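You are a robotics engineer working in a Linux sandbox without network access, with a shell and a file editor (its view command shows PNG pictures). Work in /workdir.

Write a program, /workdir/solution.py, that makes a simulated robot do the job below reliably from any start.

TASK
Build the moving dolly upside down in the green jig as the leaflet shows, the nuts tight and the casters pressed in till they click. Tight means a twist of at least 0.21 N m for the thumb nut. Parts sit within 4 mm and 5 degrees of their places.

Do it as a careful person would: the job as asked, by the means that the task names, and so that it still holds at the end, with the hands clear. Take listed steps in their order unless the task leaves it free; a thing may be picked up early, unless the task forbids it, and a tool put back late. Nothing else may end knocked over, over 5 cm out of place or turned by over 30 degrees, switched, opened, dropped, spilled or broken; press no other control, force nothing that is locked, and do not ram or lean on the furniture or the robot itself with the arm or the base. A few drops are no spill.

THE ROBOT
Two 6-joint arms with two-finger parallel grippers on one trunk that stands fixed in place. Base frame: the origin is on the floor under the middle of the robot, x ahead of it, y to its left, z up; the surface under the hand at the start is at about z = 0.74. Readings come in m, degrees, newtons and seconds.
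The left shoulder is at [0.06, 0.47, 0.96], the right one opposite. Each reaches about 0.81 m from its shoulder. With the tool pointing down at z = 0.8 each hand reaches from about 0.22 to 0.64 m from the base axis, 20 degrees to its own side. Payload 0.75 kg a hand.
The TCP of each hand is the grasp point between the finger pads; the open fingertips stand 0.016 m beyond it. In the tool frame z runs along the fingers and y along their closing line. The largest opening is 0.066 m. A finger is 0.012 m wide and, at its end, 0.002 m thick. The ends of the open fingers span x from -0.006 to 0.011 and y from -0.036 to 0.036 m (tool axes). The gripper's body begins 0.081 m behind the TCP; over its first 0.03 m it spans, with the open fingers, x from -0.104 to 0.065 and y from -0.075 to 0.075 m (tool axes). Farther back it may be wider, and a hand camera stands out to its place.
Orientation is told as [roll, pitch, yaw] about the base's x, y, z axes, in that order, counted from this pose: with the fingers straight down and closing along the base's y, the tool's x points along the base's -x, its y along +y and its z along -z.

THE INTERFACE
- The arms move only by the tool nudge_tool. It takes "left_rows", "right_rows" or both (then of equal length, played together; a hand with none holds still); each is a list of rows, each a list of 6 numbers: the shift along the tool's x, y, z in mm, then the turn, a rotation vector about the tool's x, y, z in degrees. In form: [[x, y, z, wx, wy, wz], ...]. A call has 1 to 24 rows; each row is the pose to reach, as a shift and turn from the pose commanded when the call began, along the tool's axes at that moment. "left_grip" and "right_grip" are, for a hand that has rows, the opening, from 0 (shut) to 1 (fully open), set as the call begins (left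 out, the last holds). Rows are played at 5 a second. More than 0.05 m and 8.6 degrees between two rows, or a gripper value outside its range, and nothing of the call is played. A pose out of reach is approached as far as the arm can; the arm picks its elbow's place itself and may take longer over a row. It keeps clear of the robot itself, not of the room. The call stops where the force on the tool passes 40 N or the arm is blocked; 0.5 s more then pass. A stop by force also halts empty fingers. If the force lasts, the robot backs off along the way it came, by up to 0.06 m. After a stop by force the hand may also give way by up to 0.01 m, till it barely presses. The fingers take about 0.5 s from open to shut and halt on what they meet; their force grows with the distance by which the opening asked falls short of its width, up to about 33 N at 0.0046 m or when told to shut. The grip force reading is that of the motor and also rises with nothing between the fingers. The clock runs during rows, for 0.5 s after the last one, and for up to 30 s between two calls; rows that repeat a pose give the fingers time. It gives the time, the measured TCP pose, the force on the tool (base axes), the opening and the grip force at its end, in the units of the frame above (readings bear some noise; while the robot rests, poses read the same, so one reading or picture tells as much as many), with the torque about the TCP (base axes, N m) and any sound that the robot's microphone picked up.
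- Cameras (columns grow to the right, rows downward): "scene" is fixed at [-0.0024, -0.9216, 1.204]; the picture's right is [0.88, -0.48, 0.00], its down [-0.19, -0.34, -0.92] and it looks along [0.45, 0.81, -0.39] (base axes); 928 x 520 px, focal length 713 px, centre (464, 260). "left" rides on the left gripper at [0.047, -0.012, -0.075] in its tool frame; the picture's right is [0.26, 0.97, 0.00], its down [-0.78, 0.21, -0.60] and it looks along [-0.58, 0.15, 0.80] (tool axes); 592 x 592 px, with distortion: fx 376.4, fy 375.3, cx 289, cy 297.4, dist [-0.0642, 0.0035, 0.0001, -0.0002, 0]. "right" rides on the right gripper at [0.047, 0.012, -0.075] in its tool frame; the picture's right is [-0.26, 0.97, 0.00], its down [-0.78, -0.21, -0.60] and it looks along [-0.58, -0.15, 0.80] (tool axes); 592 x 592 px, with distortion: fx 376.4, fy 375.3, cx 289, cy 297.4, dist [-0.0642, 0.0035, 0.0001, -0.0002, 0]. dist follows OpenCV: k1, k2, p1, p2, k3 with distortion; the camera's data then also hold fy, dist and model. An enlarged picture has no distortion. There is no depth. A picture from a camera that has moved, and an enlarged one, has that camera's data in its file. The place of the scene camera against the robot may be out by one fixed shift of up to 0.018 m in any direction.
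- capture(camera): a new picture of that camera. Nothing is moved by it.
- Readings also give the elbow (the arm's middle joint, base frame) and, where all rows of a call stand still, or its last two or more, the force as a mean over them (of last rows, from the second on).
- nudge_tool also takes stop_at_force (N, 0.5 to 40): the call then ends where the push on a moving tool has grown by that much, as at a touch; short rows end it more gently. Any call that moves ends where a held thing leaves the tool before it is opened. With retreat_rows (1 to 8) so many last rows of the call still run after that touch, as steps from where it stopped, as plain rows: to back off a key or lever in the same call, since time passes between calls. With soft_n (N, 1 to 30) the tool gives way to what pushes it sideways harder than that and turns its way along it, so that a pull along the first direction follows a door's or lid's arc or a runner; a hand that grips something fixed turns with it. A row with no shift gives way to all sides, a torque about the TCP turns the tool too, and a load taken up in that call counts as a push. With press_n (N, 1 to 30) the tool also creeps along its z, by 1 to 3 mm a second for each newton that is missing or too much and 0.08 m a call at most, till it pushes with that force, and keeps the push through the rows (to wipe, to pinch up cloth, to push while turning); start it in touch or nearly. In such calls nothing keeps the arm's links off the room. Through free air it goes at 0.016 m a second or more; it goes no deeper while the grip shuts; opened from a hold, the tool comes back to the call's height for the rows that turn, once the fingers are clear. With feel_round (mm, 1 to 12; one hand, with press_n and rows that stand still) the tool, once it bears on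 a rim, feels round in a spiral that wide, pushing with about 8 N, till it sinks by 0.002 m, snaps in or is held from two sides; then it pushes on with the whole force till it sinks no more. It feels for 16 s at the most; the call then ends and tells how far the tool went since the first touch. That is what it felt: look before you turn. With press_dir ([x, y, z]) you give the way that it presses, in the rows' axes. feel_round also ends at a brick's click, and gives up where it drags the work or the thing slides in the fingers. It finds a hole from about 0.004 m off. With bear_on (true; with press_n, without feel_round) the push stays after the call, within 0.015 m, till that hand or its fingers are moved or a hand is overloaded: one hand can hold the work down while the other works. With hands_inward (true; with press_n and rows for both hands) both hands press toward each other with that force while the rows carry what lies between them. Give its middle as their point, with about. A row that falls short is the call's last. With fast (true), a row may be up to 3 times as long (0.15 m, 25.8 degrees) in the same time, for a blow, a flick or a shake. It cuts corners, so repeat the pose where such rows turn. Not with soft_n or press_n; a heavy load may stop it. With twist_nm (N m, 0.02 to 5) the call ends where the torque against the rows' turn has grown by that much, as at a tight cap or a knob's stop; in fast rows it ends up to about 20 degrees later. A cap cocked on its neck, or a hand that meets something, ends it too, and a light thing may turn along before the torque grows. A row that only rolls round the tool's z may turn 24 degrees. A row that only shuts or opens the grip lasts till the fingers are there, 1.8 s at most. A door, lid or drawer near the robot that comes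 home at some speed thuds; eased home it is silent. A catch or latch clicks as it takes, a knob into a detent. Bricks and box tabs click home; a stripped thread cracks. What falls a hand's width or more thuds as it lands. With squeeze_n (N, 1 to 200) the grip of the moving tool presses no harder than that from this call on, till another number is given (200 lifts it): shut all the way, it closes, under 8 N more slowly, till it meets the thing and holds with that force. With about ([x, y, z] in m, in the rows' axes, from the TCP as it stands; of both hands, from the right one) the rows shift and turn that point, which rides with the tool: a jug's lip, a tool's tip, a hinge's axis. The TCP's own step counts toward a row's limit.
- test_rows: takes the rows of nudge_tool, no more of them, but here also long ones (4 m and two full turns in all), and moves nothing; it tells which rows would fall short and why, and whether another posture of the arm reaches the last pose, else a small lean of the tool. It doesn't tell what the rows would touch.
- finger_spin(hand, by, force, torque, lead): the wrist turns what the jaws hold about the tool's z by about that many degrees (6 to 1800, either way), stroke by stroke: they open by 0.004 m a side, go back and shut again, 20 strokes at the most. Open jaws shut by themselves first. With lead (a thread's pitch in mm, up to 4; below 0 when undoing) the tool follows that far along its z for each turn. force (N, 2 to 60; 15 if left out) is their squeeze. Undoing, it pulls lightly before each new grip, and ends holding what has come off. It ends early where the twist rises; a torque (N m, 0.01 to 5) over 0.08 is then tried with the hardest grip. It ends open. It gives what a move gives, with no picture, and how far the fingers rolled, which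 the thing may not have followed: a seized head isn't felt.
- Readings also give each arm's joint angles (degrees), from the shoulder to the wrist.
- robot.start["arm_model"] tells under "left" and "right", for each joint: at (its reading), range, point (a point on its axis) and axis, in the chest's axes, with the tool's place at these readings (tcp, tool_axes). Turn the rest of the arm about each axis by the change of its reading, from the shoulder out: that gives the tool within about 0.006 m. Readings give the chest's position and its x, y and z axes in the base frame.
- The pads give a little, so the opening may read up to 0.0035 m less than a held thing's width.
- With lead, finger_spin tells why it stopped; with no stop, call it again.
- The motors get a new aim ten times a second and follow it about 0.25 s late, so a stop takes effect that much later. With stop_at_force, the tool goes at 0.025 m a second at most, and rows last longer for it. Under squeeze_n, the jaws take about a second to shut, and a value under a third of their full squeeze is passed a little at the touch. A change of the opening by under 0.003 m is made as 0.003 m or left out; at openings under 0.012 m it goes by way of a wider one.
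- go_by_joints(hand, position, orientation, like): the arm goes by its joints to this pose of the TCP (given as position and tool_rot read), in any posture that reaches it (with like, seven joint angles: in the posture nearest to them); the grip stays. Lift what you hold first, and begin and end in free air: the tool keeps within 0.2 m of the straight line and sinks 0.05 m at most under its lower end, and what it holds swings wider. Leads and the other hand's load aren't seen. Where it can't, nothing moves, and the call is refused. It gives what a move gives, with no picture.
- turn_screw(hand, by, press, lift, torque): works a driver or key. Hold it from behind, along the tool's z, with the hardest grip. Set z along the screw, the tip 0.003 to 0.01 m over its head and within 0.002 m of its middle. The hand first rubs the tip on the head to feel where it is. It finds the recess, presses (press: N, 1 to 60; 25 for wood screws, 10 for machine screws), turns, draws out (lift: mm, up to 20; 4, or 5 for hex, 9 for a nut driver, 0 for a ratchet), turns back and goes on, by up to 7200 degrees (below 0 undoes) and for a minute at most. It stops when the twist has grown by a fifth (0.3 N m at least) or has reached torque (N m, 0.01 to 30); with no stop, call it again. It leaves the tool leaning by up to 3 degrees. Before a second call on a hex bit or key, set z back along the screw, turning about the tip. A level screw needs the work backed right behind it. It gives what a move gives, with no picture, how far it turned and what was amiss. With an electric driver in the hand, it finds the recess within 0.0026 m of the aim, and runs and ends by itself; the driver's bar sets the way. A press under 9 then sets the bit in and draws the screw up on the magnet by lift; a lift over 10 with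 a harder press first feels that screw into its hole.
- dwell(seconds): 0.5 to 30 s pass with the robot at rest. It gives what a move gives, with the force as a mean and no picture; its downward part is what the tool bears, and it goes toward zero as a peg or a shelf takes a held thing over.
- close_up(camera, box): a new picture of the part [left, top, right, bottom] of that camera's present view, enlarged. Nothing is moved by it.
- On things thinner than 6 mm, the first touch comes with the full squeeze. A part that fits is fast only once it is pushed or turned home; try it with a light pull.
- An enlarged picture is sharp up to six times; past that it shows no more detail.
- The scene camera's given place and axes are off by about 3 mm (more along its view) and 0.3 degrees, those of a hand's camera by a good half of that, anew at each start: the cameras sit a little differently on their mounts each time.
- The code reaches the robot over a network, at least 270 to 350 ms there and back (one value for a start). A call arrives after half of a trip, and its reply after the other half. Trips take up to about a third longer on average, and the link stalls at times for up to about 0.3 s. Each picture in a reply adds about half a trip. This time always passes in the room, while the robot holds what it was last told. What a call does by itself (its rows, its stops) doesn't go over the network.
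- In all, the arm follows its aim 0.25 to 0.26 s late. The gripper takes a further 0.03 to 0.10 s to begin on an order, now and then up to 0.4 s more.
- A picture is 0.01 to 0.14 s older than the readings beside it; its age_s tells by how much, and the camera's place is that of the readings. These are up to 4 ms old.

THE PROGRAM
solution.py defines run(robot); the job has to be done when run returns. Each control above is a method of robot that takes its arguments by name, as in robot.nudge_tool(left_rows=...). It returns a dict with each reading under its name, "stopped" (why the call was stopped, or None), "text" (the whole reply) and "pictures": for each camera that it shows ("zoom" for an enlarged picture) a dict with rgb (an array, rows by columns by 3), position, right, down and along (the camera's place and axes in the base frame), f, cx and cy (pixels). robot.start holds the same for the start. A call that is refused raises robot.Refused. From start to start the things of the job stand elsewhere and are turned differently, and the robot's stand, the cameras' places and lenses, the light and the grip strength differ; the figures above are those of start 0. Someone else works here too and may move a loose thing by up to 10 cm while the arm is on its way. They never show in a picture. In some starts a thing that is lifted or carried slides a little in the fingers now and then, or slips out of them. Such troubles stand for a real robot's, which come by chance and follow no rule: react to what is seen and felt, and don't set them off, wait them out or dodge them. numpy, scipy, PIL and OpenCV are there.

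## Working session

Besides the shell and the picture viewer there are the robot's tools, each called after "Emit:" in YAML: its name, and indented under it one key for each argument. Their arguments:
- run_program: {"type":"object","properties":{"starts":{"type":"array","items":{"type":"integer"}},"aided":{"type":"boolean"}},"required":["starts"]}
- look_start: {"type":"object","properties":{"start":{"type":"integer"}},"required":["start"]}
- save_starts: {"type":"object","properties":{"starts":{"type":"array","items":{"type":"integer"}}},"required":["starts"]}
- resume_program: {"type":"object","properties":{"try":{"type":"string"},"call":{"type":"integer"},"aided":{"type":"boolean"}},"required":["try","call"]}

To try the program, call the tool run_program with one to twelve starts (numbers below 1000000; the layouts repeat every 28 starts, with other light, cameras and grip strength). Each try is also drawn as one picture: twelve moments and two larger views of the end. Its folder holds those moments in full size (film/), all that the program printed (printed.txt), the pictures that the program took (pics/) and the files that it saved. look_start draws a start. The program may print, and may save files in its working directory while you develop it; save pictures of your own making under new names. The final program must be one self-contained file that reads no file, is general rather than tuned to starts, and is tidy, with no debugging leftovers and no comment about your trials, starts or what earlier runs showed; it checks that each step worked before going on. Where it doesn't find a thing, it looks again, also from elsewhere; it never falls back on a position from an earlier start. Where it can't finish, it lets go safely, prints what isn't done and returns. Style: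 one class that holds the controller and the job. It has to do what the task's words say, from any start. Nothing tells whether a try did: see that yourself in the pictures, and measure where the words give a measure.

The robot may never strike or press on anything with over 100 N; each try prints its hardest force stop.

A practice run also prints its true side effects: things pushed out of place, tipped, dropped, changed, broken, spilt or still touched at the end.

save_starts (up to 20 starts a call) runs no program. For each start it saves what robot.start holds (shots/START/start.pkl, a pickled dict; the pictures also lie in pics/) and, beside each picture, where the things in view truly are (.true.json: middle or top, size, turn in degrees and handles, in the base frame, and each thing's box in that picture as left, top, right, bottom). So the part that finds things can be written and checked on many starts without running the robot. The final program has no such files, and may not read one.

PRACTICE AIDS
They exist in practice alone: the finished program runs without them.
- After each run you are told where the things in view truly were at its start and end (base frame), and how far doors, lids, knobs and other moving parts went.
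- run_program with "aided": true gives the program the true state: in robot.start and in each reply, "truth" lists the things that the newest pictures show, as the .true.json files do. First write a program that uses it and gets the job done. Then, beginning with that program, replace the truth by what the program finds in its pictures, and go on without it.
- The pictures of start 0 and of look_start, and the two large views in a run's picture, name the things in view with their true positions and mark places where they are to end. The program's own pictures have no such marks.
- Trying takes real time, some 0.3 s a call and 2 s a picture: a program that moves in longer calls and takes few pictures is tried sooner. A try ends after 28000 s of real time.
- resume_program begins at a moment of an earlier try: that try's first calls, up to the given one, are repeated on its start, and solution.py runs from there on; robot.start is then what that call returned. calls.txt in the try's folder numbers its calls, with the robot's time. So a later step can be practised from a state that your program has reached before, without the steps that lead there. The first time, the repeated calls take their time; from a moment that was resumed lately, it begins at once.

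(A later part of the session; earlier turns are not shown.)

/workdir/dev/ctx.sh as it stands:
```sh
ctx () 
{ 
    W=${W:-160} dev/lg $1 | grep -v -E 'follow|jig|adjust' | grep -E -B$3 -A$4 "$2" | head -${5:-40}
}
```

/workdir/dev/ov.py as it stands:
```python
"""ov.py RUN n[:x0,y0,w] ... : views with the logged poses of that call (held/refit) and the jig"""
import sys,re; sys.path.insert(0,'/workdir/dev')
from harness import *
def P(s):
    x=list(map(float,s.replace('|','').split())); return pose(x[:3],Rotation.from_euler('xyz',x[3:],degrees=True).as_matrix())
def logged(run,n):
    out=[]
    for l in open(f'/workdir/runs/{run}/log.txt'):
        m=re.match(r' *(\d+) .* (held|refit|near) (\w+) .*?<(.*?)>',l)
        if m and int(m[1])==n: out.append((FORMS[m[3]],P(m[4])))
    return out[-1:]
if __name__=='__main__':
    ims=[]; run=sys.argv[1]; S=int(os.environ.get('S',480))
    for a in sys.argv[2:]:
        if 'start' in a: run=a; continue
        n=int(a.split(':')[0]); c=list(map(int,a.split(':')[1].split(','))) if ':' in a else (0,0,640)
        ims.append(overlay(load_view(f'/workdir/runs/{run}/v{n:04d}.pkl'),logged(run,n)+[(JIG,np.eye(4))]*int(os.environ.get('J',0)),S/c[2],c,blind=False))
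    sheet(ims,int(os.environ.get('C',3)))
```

```bash
cd /workdir; . dev/ctx.sh; ctx 032_start10 'missed the washer' 6 4 24 | cut -c1-140; ctx 032_start11 'nut is not where' 3 22 | cut -c1-140;  S=400 C=4 python3 dev/ov.py 032_start3 874 $(ls runs/032_start3/v088*.pkl | sed -E 's/.*v0*([0-9]+).pkl/\1/' | head -3) 032_start6 472 476 $(ls runs/032_start6/v048*.pkl | sed -E 's/.*v0*([0-9]+).pkl/\1/' | head -2) 032_start10 286 $(ls runs/032_start10/v0{29,30}*.pkl | sed -E 's/.*v0*([0-9]+).pkl/\1/' | head -3)
```

```text
285 562s locate washer 0.22 <-201.4 -140.4 23.9 | 0.6 1.7 0.0>
285 562s locate washer 0.52 <-115.6 -193.2 22.1 | 6.7 -3.9 -0.2>
285 562s plans 2.10 2.10
285 562s fetch washer right <-0.3 1.0 13.0 | 180.0 0.0 -75.0> 26.00 <77.9 -99.5 58.0 | 0.0 0.0 0.0>
287 569s refit washer 0.43 211 <-114.7 -195.2 21.8 | 6.5 -3.8 -0.5> [0.9 -2.0 -0.2 | -0.23 0.11 -0.30]
291 576s closed 0.00 21.70 [0.2 0.0 -0.5 | -0.06 -0.08 -0.28]
293 580s TROUBLE the fingers missed the washer
301 595s near washer 0.49 <-113.5 -191.2 23.7 | 2.4 2.1 1.9>
301 595s locate washer 0.49 <-113.5 -191.2 23.7 | 2.4 2.1 1.9>
301 595s locate washer 0.53 <-113.4 -191.2 25.2 | -1.1 6.6 -0.1>
301 595s plans 0.94 0.94
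301 595s fetch washer right <0.9 0.5 13.0 | 180.0 0.0 -150.0> 26.00 <77.9 -99.5 58.0 | 0.0 0.0 0.0>
303 601s refit washer 0.47 213 <-116.4 -192.5 25.2 | -1.2 6.3 -0.2> [-3.1 -1.4 0.0 | -0.01 -0.25 -0.05]
307 608s closed 0.00 21.00 [-1.1 0.4 -0.8 | -0.20 -0.13 0.22]
309 612s TROUBLE the fingers missed the washer
317 629s near washer 0.56 <-113.6 -190.9 25.3 | -1.9 5.8 1.8>
317 629s plans 0.94 0.94
317 629s fetch washer right <0.9 0.5 13.0 | 180.0 0.0 -150.0> 26.00 <77.9 -99.5 58.0 | 0.0 0.0 0.0>
319 633s refit washer 0.49 212 <-116.7 -192.0 25.3 | -1.9 5.5 1.8> [-3.1 -1.1 0.0 | 0.03 -0.27 0.04]
323 640s closed 0.00 21.30 [-0.0 -0.1 -0.4 | -0.25 -0.05 0.38]
325 643s TROUBLE the fingers missed the washer
333 661s near washer 0.58 <-113.2 -191.5 25.6 | -1.6 5.7 1.8>
333 661s plans 0.94 0.94
333 661s fetch washer right <0.9 0.5 13.0 | 180.0 0.0 -150.0> 26.00 <77.9 -99.5 58.0 | 0.0 0.0 0.0>
466 902s plans inf 10.75
466 902s fetch nut right <-1.7 -1.3 12.7 | 180.0 -5.0 36.0> 27.70 <-150.2 -8.4 7.3 | 0.0 0.0 120.0>
469 913s refit nut 0.05 230 <203.9 -312.5 7.7 | -0.3 0.1 9.2> [-1.6 1.2 -0.0 | 0.02 0.05 11.95]
469 913s TROUBLE the nut is not where it was
478 935s near nut 0.00 None
478 935s locate nut 0.75 <259.3 -286.3 7.6 | 0.4 -0.1 7.2>
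478 935s plans inf inf
478 935s TROUBLE no arm can take the nut where it has to go
478 935s plans 12.40 12.40
478 935s fetch nut right <-5.4 -3.9 12.4 | -180.0 35.0 -144.0> 27.70 <86.2 -231.4 7.3 | 0.0 0.0 30.0>
480 949s refit nut 0.72 208 <305.2 -327.5 7.8 | -0.0 0.0 -26.2> [1.1 0.7 0.3 | -0.23 -0.01 -8.19]
484 957s closed 0.00 24.70 [-0.4 0.1 -0.4 | 0.38 -0.09 0.34]
486 961s TROUBLE the fingers missed the nut
494 978s near nut 0.00 None
494 978s locate nut 0.75 <395.2 -352.1 7.6 | -0.1 0.1 7.8>
494 978s plans inf inf
494 978s TROUBLE no arm can take the nut where it has to go
504 1005s near nut 0.67 <394.7 -352.1 8.4 | -0.3 0.3 36.6>
504 1005s plans inf inf
504 1005s TROUBLE no arm can take the nut where it has to go
504 1005s TROUBLE no arm can take the nut where it has to go
513 1034s near nut 0.72 <259.0 -286.4 7.9 | 0.0 -0.2 7.4>
513 1034s plans inf inf
513 1034s TROUBLE no arm can take the nut where it has to go
522 1060s near nut 0.74 <258.8 -286.5 7.7 | 0.1 -0.0 7.5>
522 1060s plans inf infTraceback (most recent call last):
  File "/workdir/dev/ov.py", line 17, in <module>
    ims.append(overlay(load_view(f'/workdir/runs/{run}/v{n:04d}.pkl'),logged(run,n)+[(JIG,np.eye(4))]*int(os.environ.get('J',0)),S/c[2],c,blind=False))
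                       ~~~~~~~~~^^^^^^^^^^^^^^^^^^^^^^^^^^^^^^^^^^^^^
  File "/workdir/dev/harness.py", line 54, in load_view
    d=pickle.load(open(f,'rb')); rgb=cv2.imdecode(d['jpg'],1)
                  ~~~~^^^^^^^^
FileNotFoundError: [Errno 2] No such file or directory: '/workdir/runs/032_start10/v0286.pkl'
```

```bash
cd /workdir; wc -l dev/src/*.py; ls dev runs | head -120
```

```text
   168 dev/src/a_geometry.py
    82 dev/src/b_parts.py
   436 dev/src/c_vision.py
   274 dev/src/d_arm.py
   924 dev/src/e_class.py
  1884 total
dev:
__pycache__
an1.py
an2.py
an3.py
an4.py
an5.py
an6.py
an7.py
an8.py
base0.py
cast0.py
cast1.py
col1.py
ctx.sh
det1.py
det2.py
det3.py
det4.py
dims1.py
dims2.py
disc.py
disc2.py
disc3.py
dry.py
dry2.py
ed.py
fing.py
fing2.py
fing3.py
fing4.py
harness.py
jit.py
jit2.py
job.py
kin.py
leaf0.py
leaf1.py
lg
mk.py
mont.py
ov.py
plan0.py
plot.py
recal.py
show.py
sm
sol_bars.py
sol_casters.py
sol_full.py
src
src_032
src_bak1
stiff.py
taps.py
trk0.py
u.py
vs.py

runs:
011_start0
011_start1
011_start10
011_start11
011_start12
011_start2
011_start3
011_start4
011_start5
011_start6
011_start8
011_start9
018_start1
018_start2
018_start4
019_start1
020_start1
021_start1
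021_start4
021_start5
022_start1
022_start2
022_start4
022_start5
023_start1
024_start1
025_start1
026_start1
027_start1
028_start1
029_start1
030_start1
031_start1
032_start0
032_start1
032_start10
032_start11
032_start2
032_start3
032_start5
032_start6
032_start7
032_start8
```

```bash
cd /workdir; cat dev/src/a_geometry.py dev/src/b_parts.py
```

```text
"""Builds the moving dolly upside down in its jig, with two arms and their hand cameras.

Lengths are millimetres and angles radians. The work frame has its origin on the table under
the middle of the jig, x along the rails, y along the long boards and z up.
"""
from types import SimpleNamespace

import cv2
import numpy as np
from scipy.spatial import ConvexHull
from scipy.spatial.transform import Rotation

cv2.setNumThreads(1)
inverse = np.linalg.inv
norm = np.linalg.norm
rad = np.radians
X, Y, Z = np.eye(3)


# ---------------------------------------------------------------- poses

def turn(vector):
    """Rotation matrices from rotation vectors."""
    vector = np.array(vector, float)
    return Rotation.from_rotvec(vector.reshape(-1, 3)).as_matrix().reshape(vector.shape + (3,))


def about(axis, angle):
    return turn(np.asarray(angle, float)[..., None] * axis)


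def turn_vector(matrix):
    matrix = np.array(matrix)
    return Rotation.from_matrix(matrix.reshape(-1, 3, 3)).as_rotvec().reshape(matrix.shape[:-1])


def swing(a, b):
    """The shortest rotation that takes the unit vector a to b."""
    axis = np.cross(a, b)
    sine = norm(axis, axis=-1, keepdims=True)
    return turn(axis / np.maximum(sine, 1e-9) * np.arctan2(sine, (a * b).sum(-1, keepdims=True)))


def unit(vector):
    return vector / np.maximum(norm(vector, axis=-1, keepdims=True), 1e-9)


def pose(place=(0, 0, 0), axes=np.eye(3)):
    place = np.asarray(place, float)
    result = np.zeros(np.broadcast_shapes(place.shape[:-1], axes.shape[:-2]) + (4, 4))
    result[..., :3, :3], result[..., :3, 3], result[..., 3, 3] = axes, place, 1
    return result


def carry(frame, points):
    """Points (n by 3) of one or many frames, in the frames' parent."""
    return points @ np.swapaxes(frame[..., :3, :3], -1, -2) + frame[..., None, :3, 3]


def spot(frame, point):
    return frame[..., :3, :3] @ np.asarray(point, float) + frame[..., :3, 3]


def shifted(frame, shift):
    return pose(frame[..., :3, 3] + shift, frame[..., :3, :3])


def moved(frame, step):
    """The frame shifted by step[:3] and turned by step[3:] about its own origin."""
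    return pose(frame[..., :3, 3] + step[..., :3], turn(step[..., 3:]) @ frame[..., :3, :3])


def step_to(goal, frame):
    """The step that moves the frame onto the goal."""
    turned = turn_vector(goal[..., :3, :3] @ np.swapaxes(frame[..., :3, :3], -1, -2))
    return np.concatenate([goal[..., :3, 3] - frame[..., :3, 3], turned], -1)


def slopes(function, at, steps):
    """Numerical derivative of a vector function."""
    value = function(at)
    return np.stack([(function(at + d) - value) / d.sum() for d in np.diag(steps)], -1)


# ---------------------------------------------------------------- shapes

def solid(corners, colour=None):
    """A convex body: its planes, its triangles and its edges with the normals on both sides."""
    corners = np.asarray(corners, float)
    hull = ConvexHull(corners)
    normals, edges = hull.equations[:, :3], []
    for face, (triangle, neighbours) in enumerate(zip(hull.simplices, hull.neighbors)):
        for opposite, other in enumerate(neighbours):
            bend = normals[face] @ normals[other]
            if other > face and bend < 0.9995:
                ends = corners[np.delete(triangle, opposite)].ravel()
                edges.append(np.r_[ends, normals[face], normals[other], bend < 0.75])
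    return SimpleNamespace(corners=corners, planes=np.unique(hull.equations.round(5), axis=0),
                           triangles=corners[hull.simplices], normals=normals,
                           edges=np.array(edges), colour=colour)


def rectangle(length, width, z, at=(0, 0)):
    return np.array([[at[0] + a * length / 2, at[1] + b * width / 2, z]
                     for a in (-1, 1) for b in (-1, 1)])


def circle(radius, z, at=(0, 0), sides=20):
    angle = np.arange(sides) * 2 * np.pi / sides
    return np.c_[at[0] + radius * np.cos(angle), at[1] + radius * np.sin(angle), np.full(sides, z)]


def block(length, width, low, high, at=(0, 0), colour=None):
    return solid(np.r_[rectangle(length, width, low, at), rectangle(length, width, high, at)], colour)


def lathe(profile, at=(0, 0), colour=None, sides=20, frame=np.eye(4)):
    """A body of revolution from (radius, height) pairs."""
    return solid(carry(frame, np.vstack([circle(r, z, at, sides) for r, z in profile])), colour)


def rim(radius, z, at=(0, 0), facing=1, frame=np.eye(4)):
    """A circle drawn on a face, such as the mouth of a hole."""
    points = carry(frame, circle(radius, z, at))
    normal = np.tile(facing * frame[:3, 2], (len(points), 1))
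    edges = np.c_[points, np.roll(points, 1, 0), normal, normal, np.ones(len(points))]
    return SimpleNamespace(planes=None, edges=edges, colour=None)


def skin(body, spacing):
    """Evenly spread points on a body, with their normals."""
    a, b, c = body.triangles.swapaxes(0, 1)
    reach = np.cumsum(norm(np.cross(b - a, c - a), axis=1)) / 2
    count = np.arange(max(1, round(reach[-1] / spacing ** 2)))
    face = np.searchsorted(reach, (count + 0.5) / len(count) * reach[-1])
    u, v = np.sqrt((count * 0.7549 + 0.3) % 1)[:, None], ((count * 0.5698 + 0.6) % 1)[:, None]
    return (1 - u) * a[face] + u * (1 - v) * b[face] + u * v * c[face], body.normals[face]


def wire(edges, spacing):
    """Points along edges."""
    points = [np.linspace(e[:3], e[3:6], int(norm(e[3:6] - e[:3]) / spacing) + 2) for e in edges]
    points = np.vstack(points)
    return points[np.unique(np.round(points / (0.6 * spacing)), axis=0, return_index=True)[1]]


def shape(parts, spacing):
    """Bodies and rims as one rigid shape, with a coloured skin."""
    bodies = [part for part in parts if part.planes is not None]
    points, normals, colours = [], [], []
    for body in bodies:
        place, normal = skin(body, spacing)
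        bare = np.ones(len(place), bool)
        for other in bodies:
            if other is not body:
                outside = (place + spacing / 2 * normal) @ other.planes[:, :3].T + other.planes[:, 3]
                bare &= outside.max(1) > 0
        points.append(place[bare])
        normals.append(normal[bare])
        colours += [str(body.colour)] * bare.sum()
    corners = np.vstack([body.corners for body in bodies])
    edges = np.vstack([part.edges for part in parts])
    return SimpleNamespace(
        bodies=bodies, edges=edges, points=np.vstack(points), normals=np.vstack(normals),
        colours=np.array(colours), spacing=spacing, corners=corners, size=norm(corners, axis=1).max(),
        edge_colours=np.concatenate([[str(part.colour)] * len(part.edges) for part in parts]),
        hull=wire(edges[edges[:, 12] > 0], spacing))


# ---------------------------------------------------------------- parts

JIG_TOP, BAR, BOARD, STUD, DOWEL = 12.0, 21.0, 18.0, 54.5, 38.0
PITCH_X, RAIL_Y, SOCKET_Y = 78.0, 100.0, 142.0
RACK_HOLES, RACK_TOP = (-112.5, -37.5, 37.5, 112.5), 19.0
NUT, STEM, AXLE = 7.3, 16.0, np.array([15.8, 0, 40.6])


def jig_shape():
    parts = [block(248.2, 318.1, 0, JIG_TOP, colour="green")]
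    for end in (-1, 1):
        for y in (-133, -67, -25, 25, 67, 133):
            parts.append(block(23.8, 7, JIG_TOP, JIG_TOP + 7, (end * 72.5, y)))
        for y in (-RAIL_Y, 0, RAIL_Y):
            parts.append(block(10.6, 29, JIG_TOP, JIG_TOP + 7, (end * 112, y)))
        parts += [rim(3.5, JIG_TOP, (end * 113, y)) for y in (-149.1, 149.1)]
    return shape(parts, 14)


def pins(top, tip):
    return [lathe([(3.75, BAR), (3.75, top - 1.5), (tip, top)], (x, 0), sides=12) for x in (-PITCH_X, PITCH_X)]


def rail_shape():
    carpet = solid(np.r_[rectangle(206, 52, 0), rectangle(210, 56, 2), rectangle(210, 56, 10), rectangle(207, 53, 13)])
    return shape([block(206, 52, 13, BAR, colour="wood"), carpet] + pins(STUD, 3), 9)


def board_shape():
    holes = [rim(4.5, BOARD, (x, 0)) for x in (-RAIL_Y, 0, RAIL_Y)]
    sockets = [rim(radius, BOARD, (x, 0)) for x in (-SOCKET_Y, SOCKET_Y) for radius in (5.1, 12)]
    return shape([block(320, 50, 0, BOARD, colour="wood")] + holes + sockets, 10)


def holder_shape():
    pegs = [lathe([(radius, low), (radius, high)], (x, 0), sides=12)
            for x in (-90, -30, 30, 90) for radius, low, high in ((7, 6, 16), (3.7, 16, 24))]
    return shape([block(250, 36, 0, 6, colour="tan")] + pegs, 8)


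def caster_shape():
    axle = pose(AXLE, about(X, -np.pi / 2))
    plate = ((-14.5, 8.1), (19.8, 8.1), (23.3, 43.8), (20.1, 47.4), (9.4, 47.4), (6.9, 45.8))
    parts = [lathe([(3.5, -STEM), (4.9, 2.3 - STEM), (4.9, 0)], colour="steel", sides=12),
             lathe([(15.9, 0), (15.9, 7.4)], colour="steel"),
             block(34.2, 22.9, 8.2, 10.3, (2.7, 0)),
             lathe([(24.5, -7.1), (25, -5.6), (25, 5.6), (24.5, 7.1)], colour="red", sides=24, frame=axle)]
    for side in (-1, 1):
        parts += [solid([[x, side * y, z] for y in (11.6, 13.3) for x, z in plate], "steel"),
                  rim(14.6, side * 9, facing=side, frame=axle), rim(4.6, side * 14.2, facing=side, frame=axle)]
    form = shape(parts, 5)
    form.colours[(form.colours == "red") & (norm((form.points - AXLE)[:, [0, 2]], axis=1) < 14.6)] = "steel"
    return form


def finger_blade(side, opening):
    """The wedge of one finger in the tool frame."""
    corners = [[x, side * (opening / 2 + y), z]
               for xs, ys, z in (((-1.8, 7.8), (0.2, 3.4), 16), ((-23.7, 20.4), (6.3, 28.8), -45))
               for x in xs for y in ys]
    return solid(corners)


def finger_root(side, opening):
    return block(60, 29, -85, -45, (3, side * (opening / 2 + 20.5)))


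FORMS = {
    "jig": jig_shape(),
    "leaflet": shape([solid([[x, y, z] for y in (-208, 208) for x, z in ((0, 0), (142, 268), (215, 0))], "paper")], 24),
    "rack": shape([block(285, 40, 0, RACK_TOP, colour="wood")] + [rim(5.5, RACK_TOP, (x, 0)) for x in RACK_HOLES], 9),
    "holder": holder_shape(),
    "slat": shape([block(210, 40, 0, BAR, colour="wood")] + pins(DOWEL, 2.8), 9),
    "rail": rail_shape(),
    "board": board_shape(),
    "washer": shape([lathe([(13, -1), (13, 1)], colour="grey", sides=24), rim(4.4, 1), rim(4.4, -1, facing=-1)], 3),
    "nut": shape([lathe([(14.56, -3.6), (14.56, NUT)], colour="dark", sides=10), lathe([(9, -NUT), (9, -3.6)]),
                  rim(4.1, NUT), rim(4.1, -NUT, facing=-1)], 4),
    "caster": caster_shape(),
}
JIG = FORMS["jig"]
```

```bash
cd /workdir; cat dev/src/c_vision.py
```

```text
# ---------------------------------------------------------------- pictures

SIDE = 640


def develop(picture):
    """A hand camera's picture without its distortion."""
    focal = picture["f"]
    lens = np.array([[focal, 0, picture["cx"]], [0, picture["fy"], picture["cy"]], [0, 0, 1]])
    ideal = np.array([[focal, 0, SIDE / 2], [0, focal, SIDE / 2], [0, 0, 1]])
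    columns, rows = cv2.initUndistortRectifyMap(lens, np.array(picture["dist"], float), None, ideal,
                                                (SIDE, SIDE), cv2.CV_32FC1)
    rgb = np.ascontiguousarray(picture["rgb"])
    outside = (np.minimum(columns, rows) < 3) | (columns > rgb.shape[1] - 4) | (rows > rgb.shape[0] - 4)
    rgb = cv2.remap(rgb, columns, rows, cv2.INTER_CUBIC, borderMode=cv2.BORDER_REPLICATE)
    tone = np.uint8(cv2.GaussianBlur(15.7 * np.sqrt(rgb.astype(np.float32) + 8), (0, 0), 0.6))
    return SimpleNamespace(rgb=rgb, tone=tone, focal=focal, outside=outside, blind=outside, backdrop=False, odds={})


def camera_reading(picture):
    axes = np.array([picture["right"], picture["down"], picture["along"]]).T
    return pose(1000 * np.array(picture["position"]), Rotation.from_matrix(axes).as_matrix())


def seen_from(view, frame):
    """The same picture with its camera somewhere else."""
    return SimpleNamespace(**{**vars(view), "frame": frame})


def project(view, points):
    local = (points - view.frame[:3, 3]) @ view.frame[:3, :3]
    return local[..., :2] / np.maximum(local[..., 2:], 4) * view.focal + SIDE / 2


def lookup(image, pixels):
    index = np.clip(np.rint(pixels), 0, SIDE - 1).astype(int)
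    return image[index[..., 1], index[..., 0]]


def silhouette(view, corner_sets, margin):
    """The pixels covered by convex bodies."""
    mask = np.zeros((SIDE, SIDE), np.uint8)
    for corners in corner_sets:
        depth = (corners - view.frame[:3, 3]) @ view.frame[:3, 2] - 5
        near, far = depth < 0, depth >= 0
        share = depth[far][:, None] / (depth[far][:, None] - depth[near])
        cuts = corners[far][:, None] + share[..., None] * (corners[near] - corners[far][:, None])
        if far.any():
            pixels = project(view, np.r_[corners[far], cuts.reshape(-1, 3)])
            cv2.fillConvexPoly(mask, cv2.convexHull(np.rint(pixels).astype(np.int32)), 1)
    return cv2.dilate(mask, np.ones((2 * margin + 1,) * 2, np.uint8)) > 0


def hidden(bodies, points, eye):
    """Which points the bodies hide from the eye."""
    hit = np.zeros(len(points), bool)
    for body in bodies:
        height = points @ body.planes[:, :3].T + body.planes[:, 3] + 0.2
        rate = (eye - points) @ body.planes[:, :3].T
        share = -height / np.where(np.abs(rate) < 1e-9, 1e-9, rate)
        hit |= np.where(rate < 0, share, 0).max(1) < np.where(rate >= 0, share, 1).min(1)
    return hit


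def outline(view, form, frame, others=(), step=5):
    """Points along the edges of a shape that the view should show."""
    eye, edges = spot(inverse(frame), view.frame[:3, 3]), form.edges
    first, second = (((eye - edges[:, :3]) * edges[:, k:k + 3]).sum(1) > 0 for k in (6, 9))
    edges = edges[(first != second) | (first & (edges[:, 12] > 0))]
    run = edges[:, 3:6] - edges[:, :3]
    nearest = np.clip(((eye - edges[:, :3]) * run).sum(1) / (run * run).sum(1), 0, 1)[:, None]
    sight = edges[:, :3] + (nearest + 0.5) / 2 * run - eye
    length = norm(np.cross(run, unit(sight)), axis=1) * view.focal / norm(sight, axis=1) + 1e-6
    marks = np.arange(step / 2, length.sum(), step)
    index = np.searchsorted(np.cumsum(length), marks)
    share = ((np.cumsum(length)[index] - marks) / length[index])[:, None]
    points = edges[index, :3] + share * run[index]
    world = carry(frame, points)
    pixels = project(view, world)
    along = unit(project(view, carry(frame, points + 0.1 * unit(run[index]))) - pixels)
    keep = ((world - view.frame[:3, 3]) @ view.frame[:3, 2] > 15) & ~lookup(view.blind, pixels)
    keep &= (np.abs(pixels - SIDE / 2) < SIDE / 2 - 2).all(1)
    keep[keep] = ~hidden(form.bodies, points[keep], eye)
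    for other in others:
        back = inverse(other.frame)
        keep[keep] = ~hidden(other.form.bodies, carry(back, world[keep]), spot(back, view.frame[:3, 3]))
    return SimpleNamespace(points=points[keep], pixels=pixels[keep], across=along[keep][:, ::-1] * [1, -1])


def nearby_edges(view, line, reach):
    """For each outline point, offsets and weights of the three strongest edges across it."""
    if not len(line.points):
        return np.zeros((0, 3)), np.zeros((0, 3))
    track = line.pixels[:, None] + line.across[:, None] * np.arange(-reach - 1, reach + 2)[:, None]
    along = (line.across[:, ::-1] * [1, -1])[:, None]
    tones = sum(cv2.remap(view.tone, (track + side * along).astype(np.float32), None, cv2.INTER_LINEAR,
                          borderMode=cv2.BORDER_REPLICATE) / 3 for side in (-1.2, 0, 1.2))
    slope = norm(tones[:, 2:] - tones[:, :-2], axis=2) / 2
    before, middle, after = slope[:, :-2], slope[:, 1:-1], slope[:, 2:]
    peak = (middle >= before) & (middle > after) & (middle > 2.5) & ~lookup(view.blind, track[:, 2:-2])
    offset = np.arange(1 - reach, reach) + (before - after) / 2 / np.minimum(before - 2 * middle + after, -1e-3)
    weight = np.where(peak, middle / (middle + 10), 0)
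    best = np.argsort(-weight, 1)[:, :3]
    return np.take_along_axis(offset * peak, best, 1), np.take_along_axis(weight, best, 1)


def fit(form, frame, views, spread, others=(), prior=None, reaches=(9, 5, 3), slack=0.7):
    """Moves a shape until its edges lie on those of the pictures.

    spread is the covariance of its pose about the prior; slack is how far, in mm, each camera
    may be off. Returns the pose, the share of edges that agree, their number and the information.
    """
    prior = frame if prior is None else prior
    count = len(views)
    stiffness = np.zeros((6 + 2 * count,) * 2)
    stiffness[:6, :6] = 4 * inverse(spread)
    focus = [view.focal / norm(view.frame[:3, 3] - frame[:3, 3]) for view in views]
    stiffness[6:, 6:] = np.diag(4 / (slack * np.repeat(focus, 2) + 1e-3) ** 2)
    drift = np.zeros((count, 2))
    for reach in reaches:
        lines = [outline(view, form, frame, others, max(2.0, min(5.0, form.size * scale / 25)))
                 for view, scale in zip(views, focus)]
        for line, shift in zip(lines, drift):
            line.pixels = line.pixels + shift
        found = [nearby_edges(view, line, reach) for view, line in zip(views, lines)]
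        for blur in np.geomspace(reach / 2, max(reach / 5, 0.6), 5):
            matrix = stiffness.copy()
            pull = stiffness @ np.r_[step_to(prior, frame), -drift.ravel()]
            agree = []
            for k, (view, line, (offset, weight)) in enumerate(zip(views, lines, found)):
                world = carry(frame, line.points)
                pixels = project(view, world)
                miss = offset - ((pixels + drift[k] - line.pixels) * line.across).sum(1)[:, None]
                weight = weight * np.exp(-0.5 * (miss / blur) ** 2)
                total = weight.sum(1)
                miss, total = (weight * miss).sum(1) / (total + 1e-9), total / (total + 0.15)
                rate = ((project(view, world + 0.01 * np.eye(3)[:, None]) - pixels) * line.across).sum(2).T * 100
                rows = np.zeros((len(world), len(pull)))
                rows[:, :6] = np.c_[rate, np.cross(world - frame[:3, 3], rate)]
                rows[:, 6 + 2 * k:8 + 2 * k] = line.across
                matrix += rows.T @ (rows * total[:, None])
                pull += rows.T @ (total * miss)
                agree.append(total)
            step = np.linalg.solve(matrix, pull)
            frame, drift = moved(frame, step[:6]), drift + step[6:].reshape(-1, 2)
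    agree = np.concatenate(agree)
    return SimpleNamespace(frame=frame, quality=agree.sum() / (len(agree) + 5), count=len(agree),
                           information=(matrix - stiffness)[:6, :6])


def refine(thing, views, spread, others=(), **options):
    """Fits a thing near its pose; a nut's corners may be turned any way."""
    starts = thing.frame @ TWISTS if thing.kind == "nut" else [thing.frame]
    return max((fit(thing.form, frame, views, spread, others, **options) for frame in starts), key=lambda found: found.quality)


def table_colour(view):
    """The usual colour of the bare table in a view, or None if it shows too little of it."""
    ground = np.array([[x, y, 0.0] for x in range(-190, 220, 6) for y in range(-470, 480, 6)])
    pixels = project(view, ground)
    pixels = pixels[(np.abs(pixels - SIDE / 2) < SIDE / 2).all(1) & ~lookup(view.blind, pixels)]
    colours = np.log(lookup(view.rgb, pixels) + 6.0)
    red, green, blue = colours.T
    colours = colours[(np.abs(red - green - 0.2) < 0.15) & (np.abs(red - blue - 0.3) < 0.25) & (green < 5.25)]
    if len(colours) < 200:
        return None
    alike = (np.abs(colours[:, 1] - np.arange(4, 5.25, 0.03)[:, None]) < 0.09)
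    return np.median(colours[alike[alike.sum(1).argmax()]], 0)


def odds(view, colour):
    """For each pixel, from -1 to 1, whether it has this colour."""
    if not view.odds:
        red, green, blue = (np.log(cv2.GaussianBlur(np.float32(channel), (0, 0), 1.0) + 6) - float(level)
                            for channel, level in zip(cv2.split(view.rgb), view.table))
        plain = np.minimum((0.27 - green + red) / 0.04, (0.3 - red + green) / 0.1)
        grey = np.minimum((blue - red - 0.11) / 0.06, plain)
        bright = (green - 0.27) / 0.1
        table = np.minimum(np.minimum(-grey, plain), -bright)
        values = {"green": np.minimum(green - red + float(view.table[1] - view.table[0]) - 0.06, green - blue + 0.15) / 0.06,
                  "red": (red - green - 0.3) / 0.12,
                  "wood": np.minimum(bright, plain),
                  "tan": np.maximum(np.minimum((red - blue - 0.08) / 0.05, (green - 0.03) / 0.08), np.minimum(grey, 0)),
                  "grey": grey,
                  "steel": np.minimum(np.maximum(grey, np.minimum(-0.1, -0.6 * table)), (0.4 - red + green) / 0.1),
                  "dark": np.minimum(grey, (0.1 - green) / 0.1),
                  "paper": np.clip(np.minimum(grey, bright), 0, 1) - np.clip(table, 0, 1),
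                  "table": table}
        view.odds.update({name: np.int8(100 * np.clip(value, -1, 1)) for name, value in values.items()})
    return view.odds[colour] * ~(view.blind | view.backdrop) * np.float32(0.01)


def covered(view, things, above):
    """The pixels taken up by the parts of things that are higher than some level."""
    corner_sets = [carry(thing.frame, body.corners) for thing in things for body in thing.form.bodies]
    return silhouette(view, [np.maximum(c, [-np.inf, -np.inf, above]) for c in corner_sets if c[:, 2].max() > above], 1)


def cover(form, frames, views, maps):
    """How much of each pose's skin falls on pixels of the right colour, as an area in mm^2."""
    total = np.zeros(len(frames))
    for colour, images in maps.items():
        mine = form.colours == colour
        points = carry(frames, form.points[mine])
        normals = form.normals[mine] @ np.swapaxes(frames[:, :3, :3], 1, 2)
        for view, image in zip(views, images):
            sight = view.frame[:3, 3] - points
            distance = norm(sight, axis=2)
            facing = np.maximum((sight * normals).sum(2), 0) * distance.mean() ** 2 / distance ** 3
            total += (facing * lookup(image, project(view, points))).sum(1)
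    return total * form.spacing ** 2 / len(views)


def colour_maps(form, views, others=(), above=0):
    """For each colour of a shape and each view, the odds where no other thing is in the way."""
    twins = [other for other in others if other.form is form and form.size < 100]
    free = [~covered(view, others, above) & ~covered(view, twins, 0) for view in views]
    return {colour: [cv2.GaussianBlur(odds(view, colour) * mask, (0, 0), 2) for view, mask in zip(views, free)]
            for colour in set(form.colours) - {"None"}}


def search(form, frame, views, spread, maps, rounds=8, count=160):
    """Finds the pose near the given one whose skin best covers its colours in the pictures."""
    dice = np.random.default_rng(0)
    mean, cloud, stiffness = np.zeros(6), spread, inverse(spread)
    for _ in range(rounds):
        steps = mean + dice.standard_normal((count, 6)) @ np.linalg.cholesky(cloud).T
        steps[0] = mean
        score = cover(form, moved(frame, steps), views, maps)
        score -= 0.003 * abs(score.max()) * ((steps @ stiffness) * steps).sum(1)
        best = steps[np.argsort(-score)[:count // 8]]
        cloud = 0.7 * (best - mean).T @ (best - mean) / len(best) + 0.15 * cloud
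        mean = best.mean(0)
    return moved(frame, mean)


def loose(shift, lift, tilt, yaw):
    """A pose covariance from its spreads in mm and degrees."""
    return np.diag(np.r_[shift, shift, lift, rad([tilt, tilt, yaw])] ** 2)


def shown(view, form, frame):
    """The area, in pixels, that a shape takes up in the clear part of a view."""
    points = carry(frame, form.points)
    sight, pixels = view.frame[:3, 3] - points, project(view, points)
    facing = np.maximum((sight * (form.normals @ frame[:3, :3].T)).sum(1), 0) / norm(sight, axis=1) ** 3
    clear = (np.abs(pixels - SIDE / 2) < SIDE / 2).all(1) & ~lookup(view.blind, pixels) & (sight @ view.frame[:3, 2] < 0)
    return (facing * clear).sum() * (form.spacing * view.focal) ** 2


def best_views(views, form, frame, count):
    areas = np.array([shown(view, form, frame) for view in views])
    return [views[k] for k in np.argsort(-areas)[:count] if areas[k] > max(0.12 * areas.max(), 100)]


def likeness(form, frame, views, maps):
    """From -1 to 1, how well the colours at a pose agree with the shape."""
    full = {colour: [np.abs(image) for image in images] for colour, images in maps.items()}
    return cover(form, frame[None], views, maps)[0] / (cover(form, frame[None], views, full)[0] + 10)


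def match(form, guesses, views, spread, others, pivot=(0, 0, 0)):
    """The best fit of a shape from groups of guessed poses; its score joins edges and colours."""
    first = guesses[0][0]
    views = best_views(views, form, first, 4)
    if not views:
        return SimpleNamespace(score=0.0)
    near = [other for other in others if other.kind != "leaflet" and touching(other, first[:3, 3], form.size + 60)]
    maps = colour_maps(form, views, near, max(carry(first, form.corners)[:, 2].max() - 3, 0))
    ranks = [cover(form, group, views, maps) for group in guesses]
    fits = []
    for attempt in range(3):
        for group, rank in zip(guesses, ranks):
            if np.isfinite(rank.max()):
                guess = group[rank.argmax()].copy()
                rank[norm(step_to(group, guess)[:, 3:], axis=1) < 0.5] = -np.inf
                doubt = pivoted(spread, guess[:3, :3] @ pivot)
                frame = search(form, guess, views, doubt, maps, rounds=6, count=64)
                found = fit(form, frame, views, doubt, near, prior=guess, reaches=(7, 5, 3, 3))
                found.score = found.quality * np.clip(likeness(form, found.frame, views, maps) + 0.6, 0, 1)
                fits.append(found)
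        best = max(fits, key=lambda found: found.score)
        if best.score > 0.56 or best.score < 0.2:
            break
    return best


def pivoted(spread, lever):
    """A pose covariance whose turns are about a point this far from the origin."""
    change = np.eye(6)
    change[:3, 3:] = np.cross(np.eye(3), lever)
    return change @ spread @ change.T


def touching(thing, point, gap):
    """Whether a point is within some gap of a thing's bounding box."""
    local = spot(inverse(thing.frame), point)
    return norm(local - np.clip(local, thing.form.corners.min(0), thing.form.corners.max(0))) < gap


CORNER = np.array([-330.0, -620.0])
CELLS = (800, 1260)
PLAN_STEP = 3
PLAN = np.stack(np.meshgrid(*(np.arange(0, n, PLAN_STEP) + c for n, c in zip(CELLS, CORNER)), indexing="ij"), -1)


def cell_of(points):
    """The index into the plan under some points."""
    return tuple(np.clip((points[..., :2] - CORNER) / PLAN_STEP, 0, np.array(PLAN.shape[:2]) - 1).astype(int).T)


def plan(views, colour, height):
    """A colour's odds laid onto a level plane and averaged, steep near views counting most."""
    total, weights = -0.005, 0.005
    for view in views:
        lens = np.array([[view.focal, 0, SIDE / 2], [0, view.focal, SIDE / 2], [0, 0, 1]]) @ view.frame[:3, :3].T
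        mapping = lens @ np.c_[PLAN_STEP * Y, PLAN_STEP * X, np.r_[CORNER, height] - view.frame[:3, 3]]
        value, seen = (cv2.warpPerspective(np.float32(image), mapping, PLAN.shape[1::-1], flags=cv2.INTER_LINEAR | cv2.WARP_INVERSE_MAP)
                       for image in (odds(view, colour), ~view.blind))
        x, y, z = np.float32(PLAN[:, :1, 0] - view.frame[0, 3]), np.float32(PLAN[:1, :, 1] - view.frame[1, 3]), float(height - view.frame[2, 3])
        squared, ahead = x * x + y * y + z * z, x * view.frame[0, 2] + y * view.frame[1, 2] + z * view.frame[2, 2] > 0
        weight = ahead * (z * z / squared) ** 2 * 300 ** 2 / np.maximum(squared, 200 ** 2)
        total, weights = total + weight * value, weights + weight * seen
    return total / weights


def footprints(image, length, width, area):
    """The places (score, x, y, yaw) where a bar, or a disc if there is no length, best stands out in a plan."""
    reach = int((length or width) / 2 / PLAN_STEP) + 6
    x, y = PLAN_STEP * np.mgrid[-reach:reach + 1, -reach:reach + 1]
    best, heading = np.zeros(image.shape, np.float32), np.zeros(image.shape)
    for yaw in rad(np.arange(0, 180, 5)) if length else [0]:
        u, v = x * np.cos(yaw) + y * np.sin(yaw), y * np.cos(yaw) - x * np.sin(yaw)
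        out = np.maximum(np.abs(u) - length / 2, np.abs(v) - width / 2) if length else np.hypot(u, v) - width / 2
        inside, around = out < 0, (out > 2) & (out < 11)
        kernel = np.float32(inside / inside.sum() - 0.5 * around / around.sum())
        score = cv2.filter2D((image + 1) / 2, -1, kernel, borderType=cv2.BORDER_CONSTANT) * area
        best, heading = np.maximum(best, score), np.where(score > best, yaw, heading)
    places = []
    while len(places) < 30 and best.max() > 0.15:
        cell = np.unravel_index(best.argmax(), best.shape)
        places.append((best[cell], *PLAN[cell], heading[cell]))
        along = (PLAN - PLAN[cell]) @ about(Z, heading[cell])[:2, :2]
        best[np.hypot(np.maximum(np.abs(along[..., 0]) - length / 2, 0), along[..., 1]) < 0.75 * width] = 0
    return places


# For each kind: its colour, the length and width of its footprint, and that footprint's heights.
LOOKS = {"board": ("wood", 320, 50, (BOARD,)), "rail": ("wood", 206, 52, (BAR,)), "slat": ("wood", 210, 40, (BAR,)),
         "rack": ("wood", 285, 40, (RACK_TOP,)), "holder": ("tan", 250, 36, (6,)),
         "caster": ("red", 0, 46, (20, 36)), "nut": ("dark", 0, 29, (12,)), "washer": ("grey", 0, 26, (2, 15))}
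CASTER_RESTS = ((about(X, rad(93.5)), 14), (about(X, rad(-93.5)), 14), (about(Y, rad(52)), 25))
TWISTS = pose(np.zeros(3), about(Z, rad([0, -12, 12])))


def guesses_for(kind, x, y, yaw, level, height, askew):
    """Groups of poses in which a kind may rest at a place, and their spread."""
    yaws = about(Z, rad(np.arange(0, 360, 12)))
    if kind == "caster":
        return [pose([x, y, level + lift] - yaws @ rest @ AXLE, yaws @ rest) for rest, lift in CASTER_RESTS], loose(3, 4, 12 + 8 * askew, 8)
    if kind == "nut":
        rests = [pose([[x, y, level + NUT]]), pose([[x, y, level + NUT]], about(X, np.pi)), pose([x, y, level + 14], yaws @ about(X, np.pi / 2))]
        return [rest @ twist for rest in rests for twist in TWISTS], loose(3, 1 + 3 * askew, 2 + 15 * askew, 6)
    if kind == "washer":
        return [pose([[x, y, level + height]])], loose(3, 4, 14 + 8 * askew, 1)
    if askew:
        tilts = np.array([about(Y, rad(pitch)) @ about(X, rad(roll)) for pitch in (-12, -6, 0, 6, 12) for roll in (-30, -15, 0, 15, 30)])
        return [pose([x, y, level + height], about(Z, yaw) @ tilts) @ pose(-height * Z)], loose(6, 6, 6, 3)
    return [pose([[x, y, level]], about(Z, yaw))], loose(4, 0.7, 0.5, 2)


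def possible(form, frame, middle, others):
    """Whether a pose is above the table, out of the leaflet and not that of a thing already known."""
    place = spot(frame, middle)
    return carry(frame, form.corners)[:, 2].min() > -6 and not any(
        touching(other, place, 0.1) if other.kind == "leaflet" else other.form is form and norm(spot(other.frame, middle) - place) < 15
        for other in others)


def sightings(kind, views, area, levels, others, count, askew=False):
    """The best matches of a kind within an area of the plan, resting on one of the levels."""
    colour, length, width, heights = LOOKS[kind]
    places = [(*place, level, height) for level in levels for height in heights
              for place in footprints(plan(views, colour, level + height), length, width, area)]
    rivals = [other for other in others if (kind, other.kind) != ("washer", "holder")]
    found, tried, pivot = [], [], AXLE * (kind == "caster")
    for score, x, y, yaw, level, height in sorted(places, reverse=True):
        taken = any(touching(other, [x, y, level + height + 3 * (height < 8)], 1 + 6 * (other.form.size < 20)) for other in rivals
                    if other.kind != "jig" and (kind != "caster" or other.kind == "caster"))
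        if taken or any(np.hypot(x - a, y - b) < 0.6 * width for a, b in tried):
            continue
        tried.append((x, y))
        guesses, spread = guesses_for(kind, x, y, yaw, level, height, askew)
        found.append(match(FORMS[kind], guesses, views, spread, others, pivot))
        if found[-1].score > 0 and not possible(FORMS[kind], found[-1].frame, pivot, others):
            found[-1].score = 0.0
        if sum(match.score > 0.5 for match in found) == count or len(found) == count + 6:
            break
    return sorted(found, key=lambda match: -match.score)


def joined(things):
    """Several things as one shape, as far as fitting needs it."""
    edges, bodies = [], []
    for thing in things:
        old, axes = thing.form.edges, thing.frame[:3, :3].T
        edges.append(np.c_[carry(thing.frame, old[:, :3]), carry(thing.frame, old[:, 3:6]),
                           old[:, 6:9] @ axes, old[:, 9:12] @ axes, old[:, 12]])
        bodies += [SimpleNamespace(planes=body.planes @ inverse(thing.frame)) for body in thing.form.bodies]
    return SimpleNamespace(edges=np.vstack(edges), bodies=bodies, size=JIG.size)


def top_of(thing):
    return carry(thing.frame, thing.form.corners)[:, 2].max()


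def table_top(views):
    """The cells of the plan that lie between the table's near, right and left edges."""
    bare, x, y = plan(views, "table", 0), PLAN[:, 0, 0], PLAN[0, :, 1]

    def rise(profile, places, allowed):
        return places[np.argmax(np.convolve(profile, np.repeat([1, -1], 6), "same") - 99 * ~allowed)]

    lengthwise, across = bare[:, np.abs(y) < 400].mean(1), bare[np.abs(x) < 170].mean(0)
    near = rise(lengthwise, x, (x < -160) & (x > -300))
    right, left = rise(across, y, (y < -450) & (y > -600)), rise(-across, y, (y > 500) & (y < 620))
    return (PLAN[..., 0] > near) & (PLAN[..., 1] > right) & (PLAN[..., 1] < left)


def find_leaflet(views):
    form = FORMS["leaflet"]
    guesses = pose([[x, y, 0] for x in range(180, 320, 15) for y in range(-160, 161, 20)])
    views = sorted(views, key=lambda view: -shown(view, form, pose([240, 0, 0])))[:8]
    maps = colour_maps(form, views)
    frame = search(form, guesses[cover(form, guesses, views, maps).argmax()], views, loose(15, 0.1, 0.1, 4), maps)
    return fit(form, frame, views, loose(8, 0.3, 0.3, 2), reaches=(20, 12, 7, 4), slack=1.5)
```

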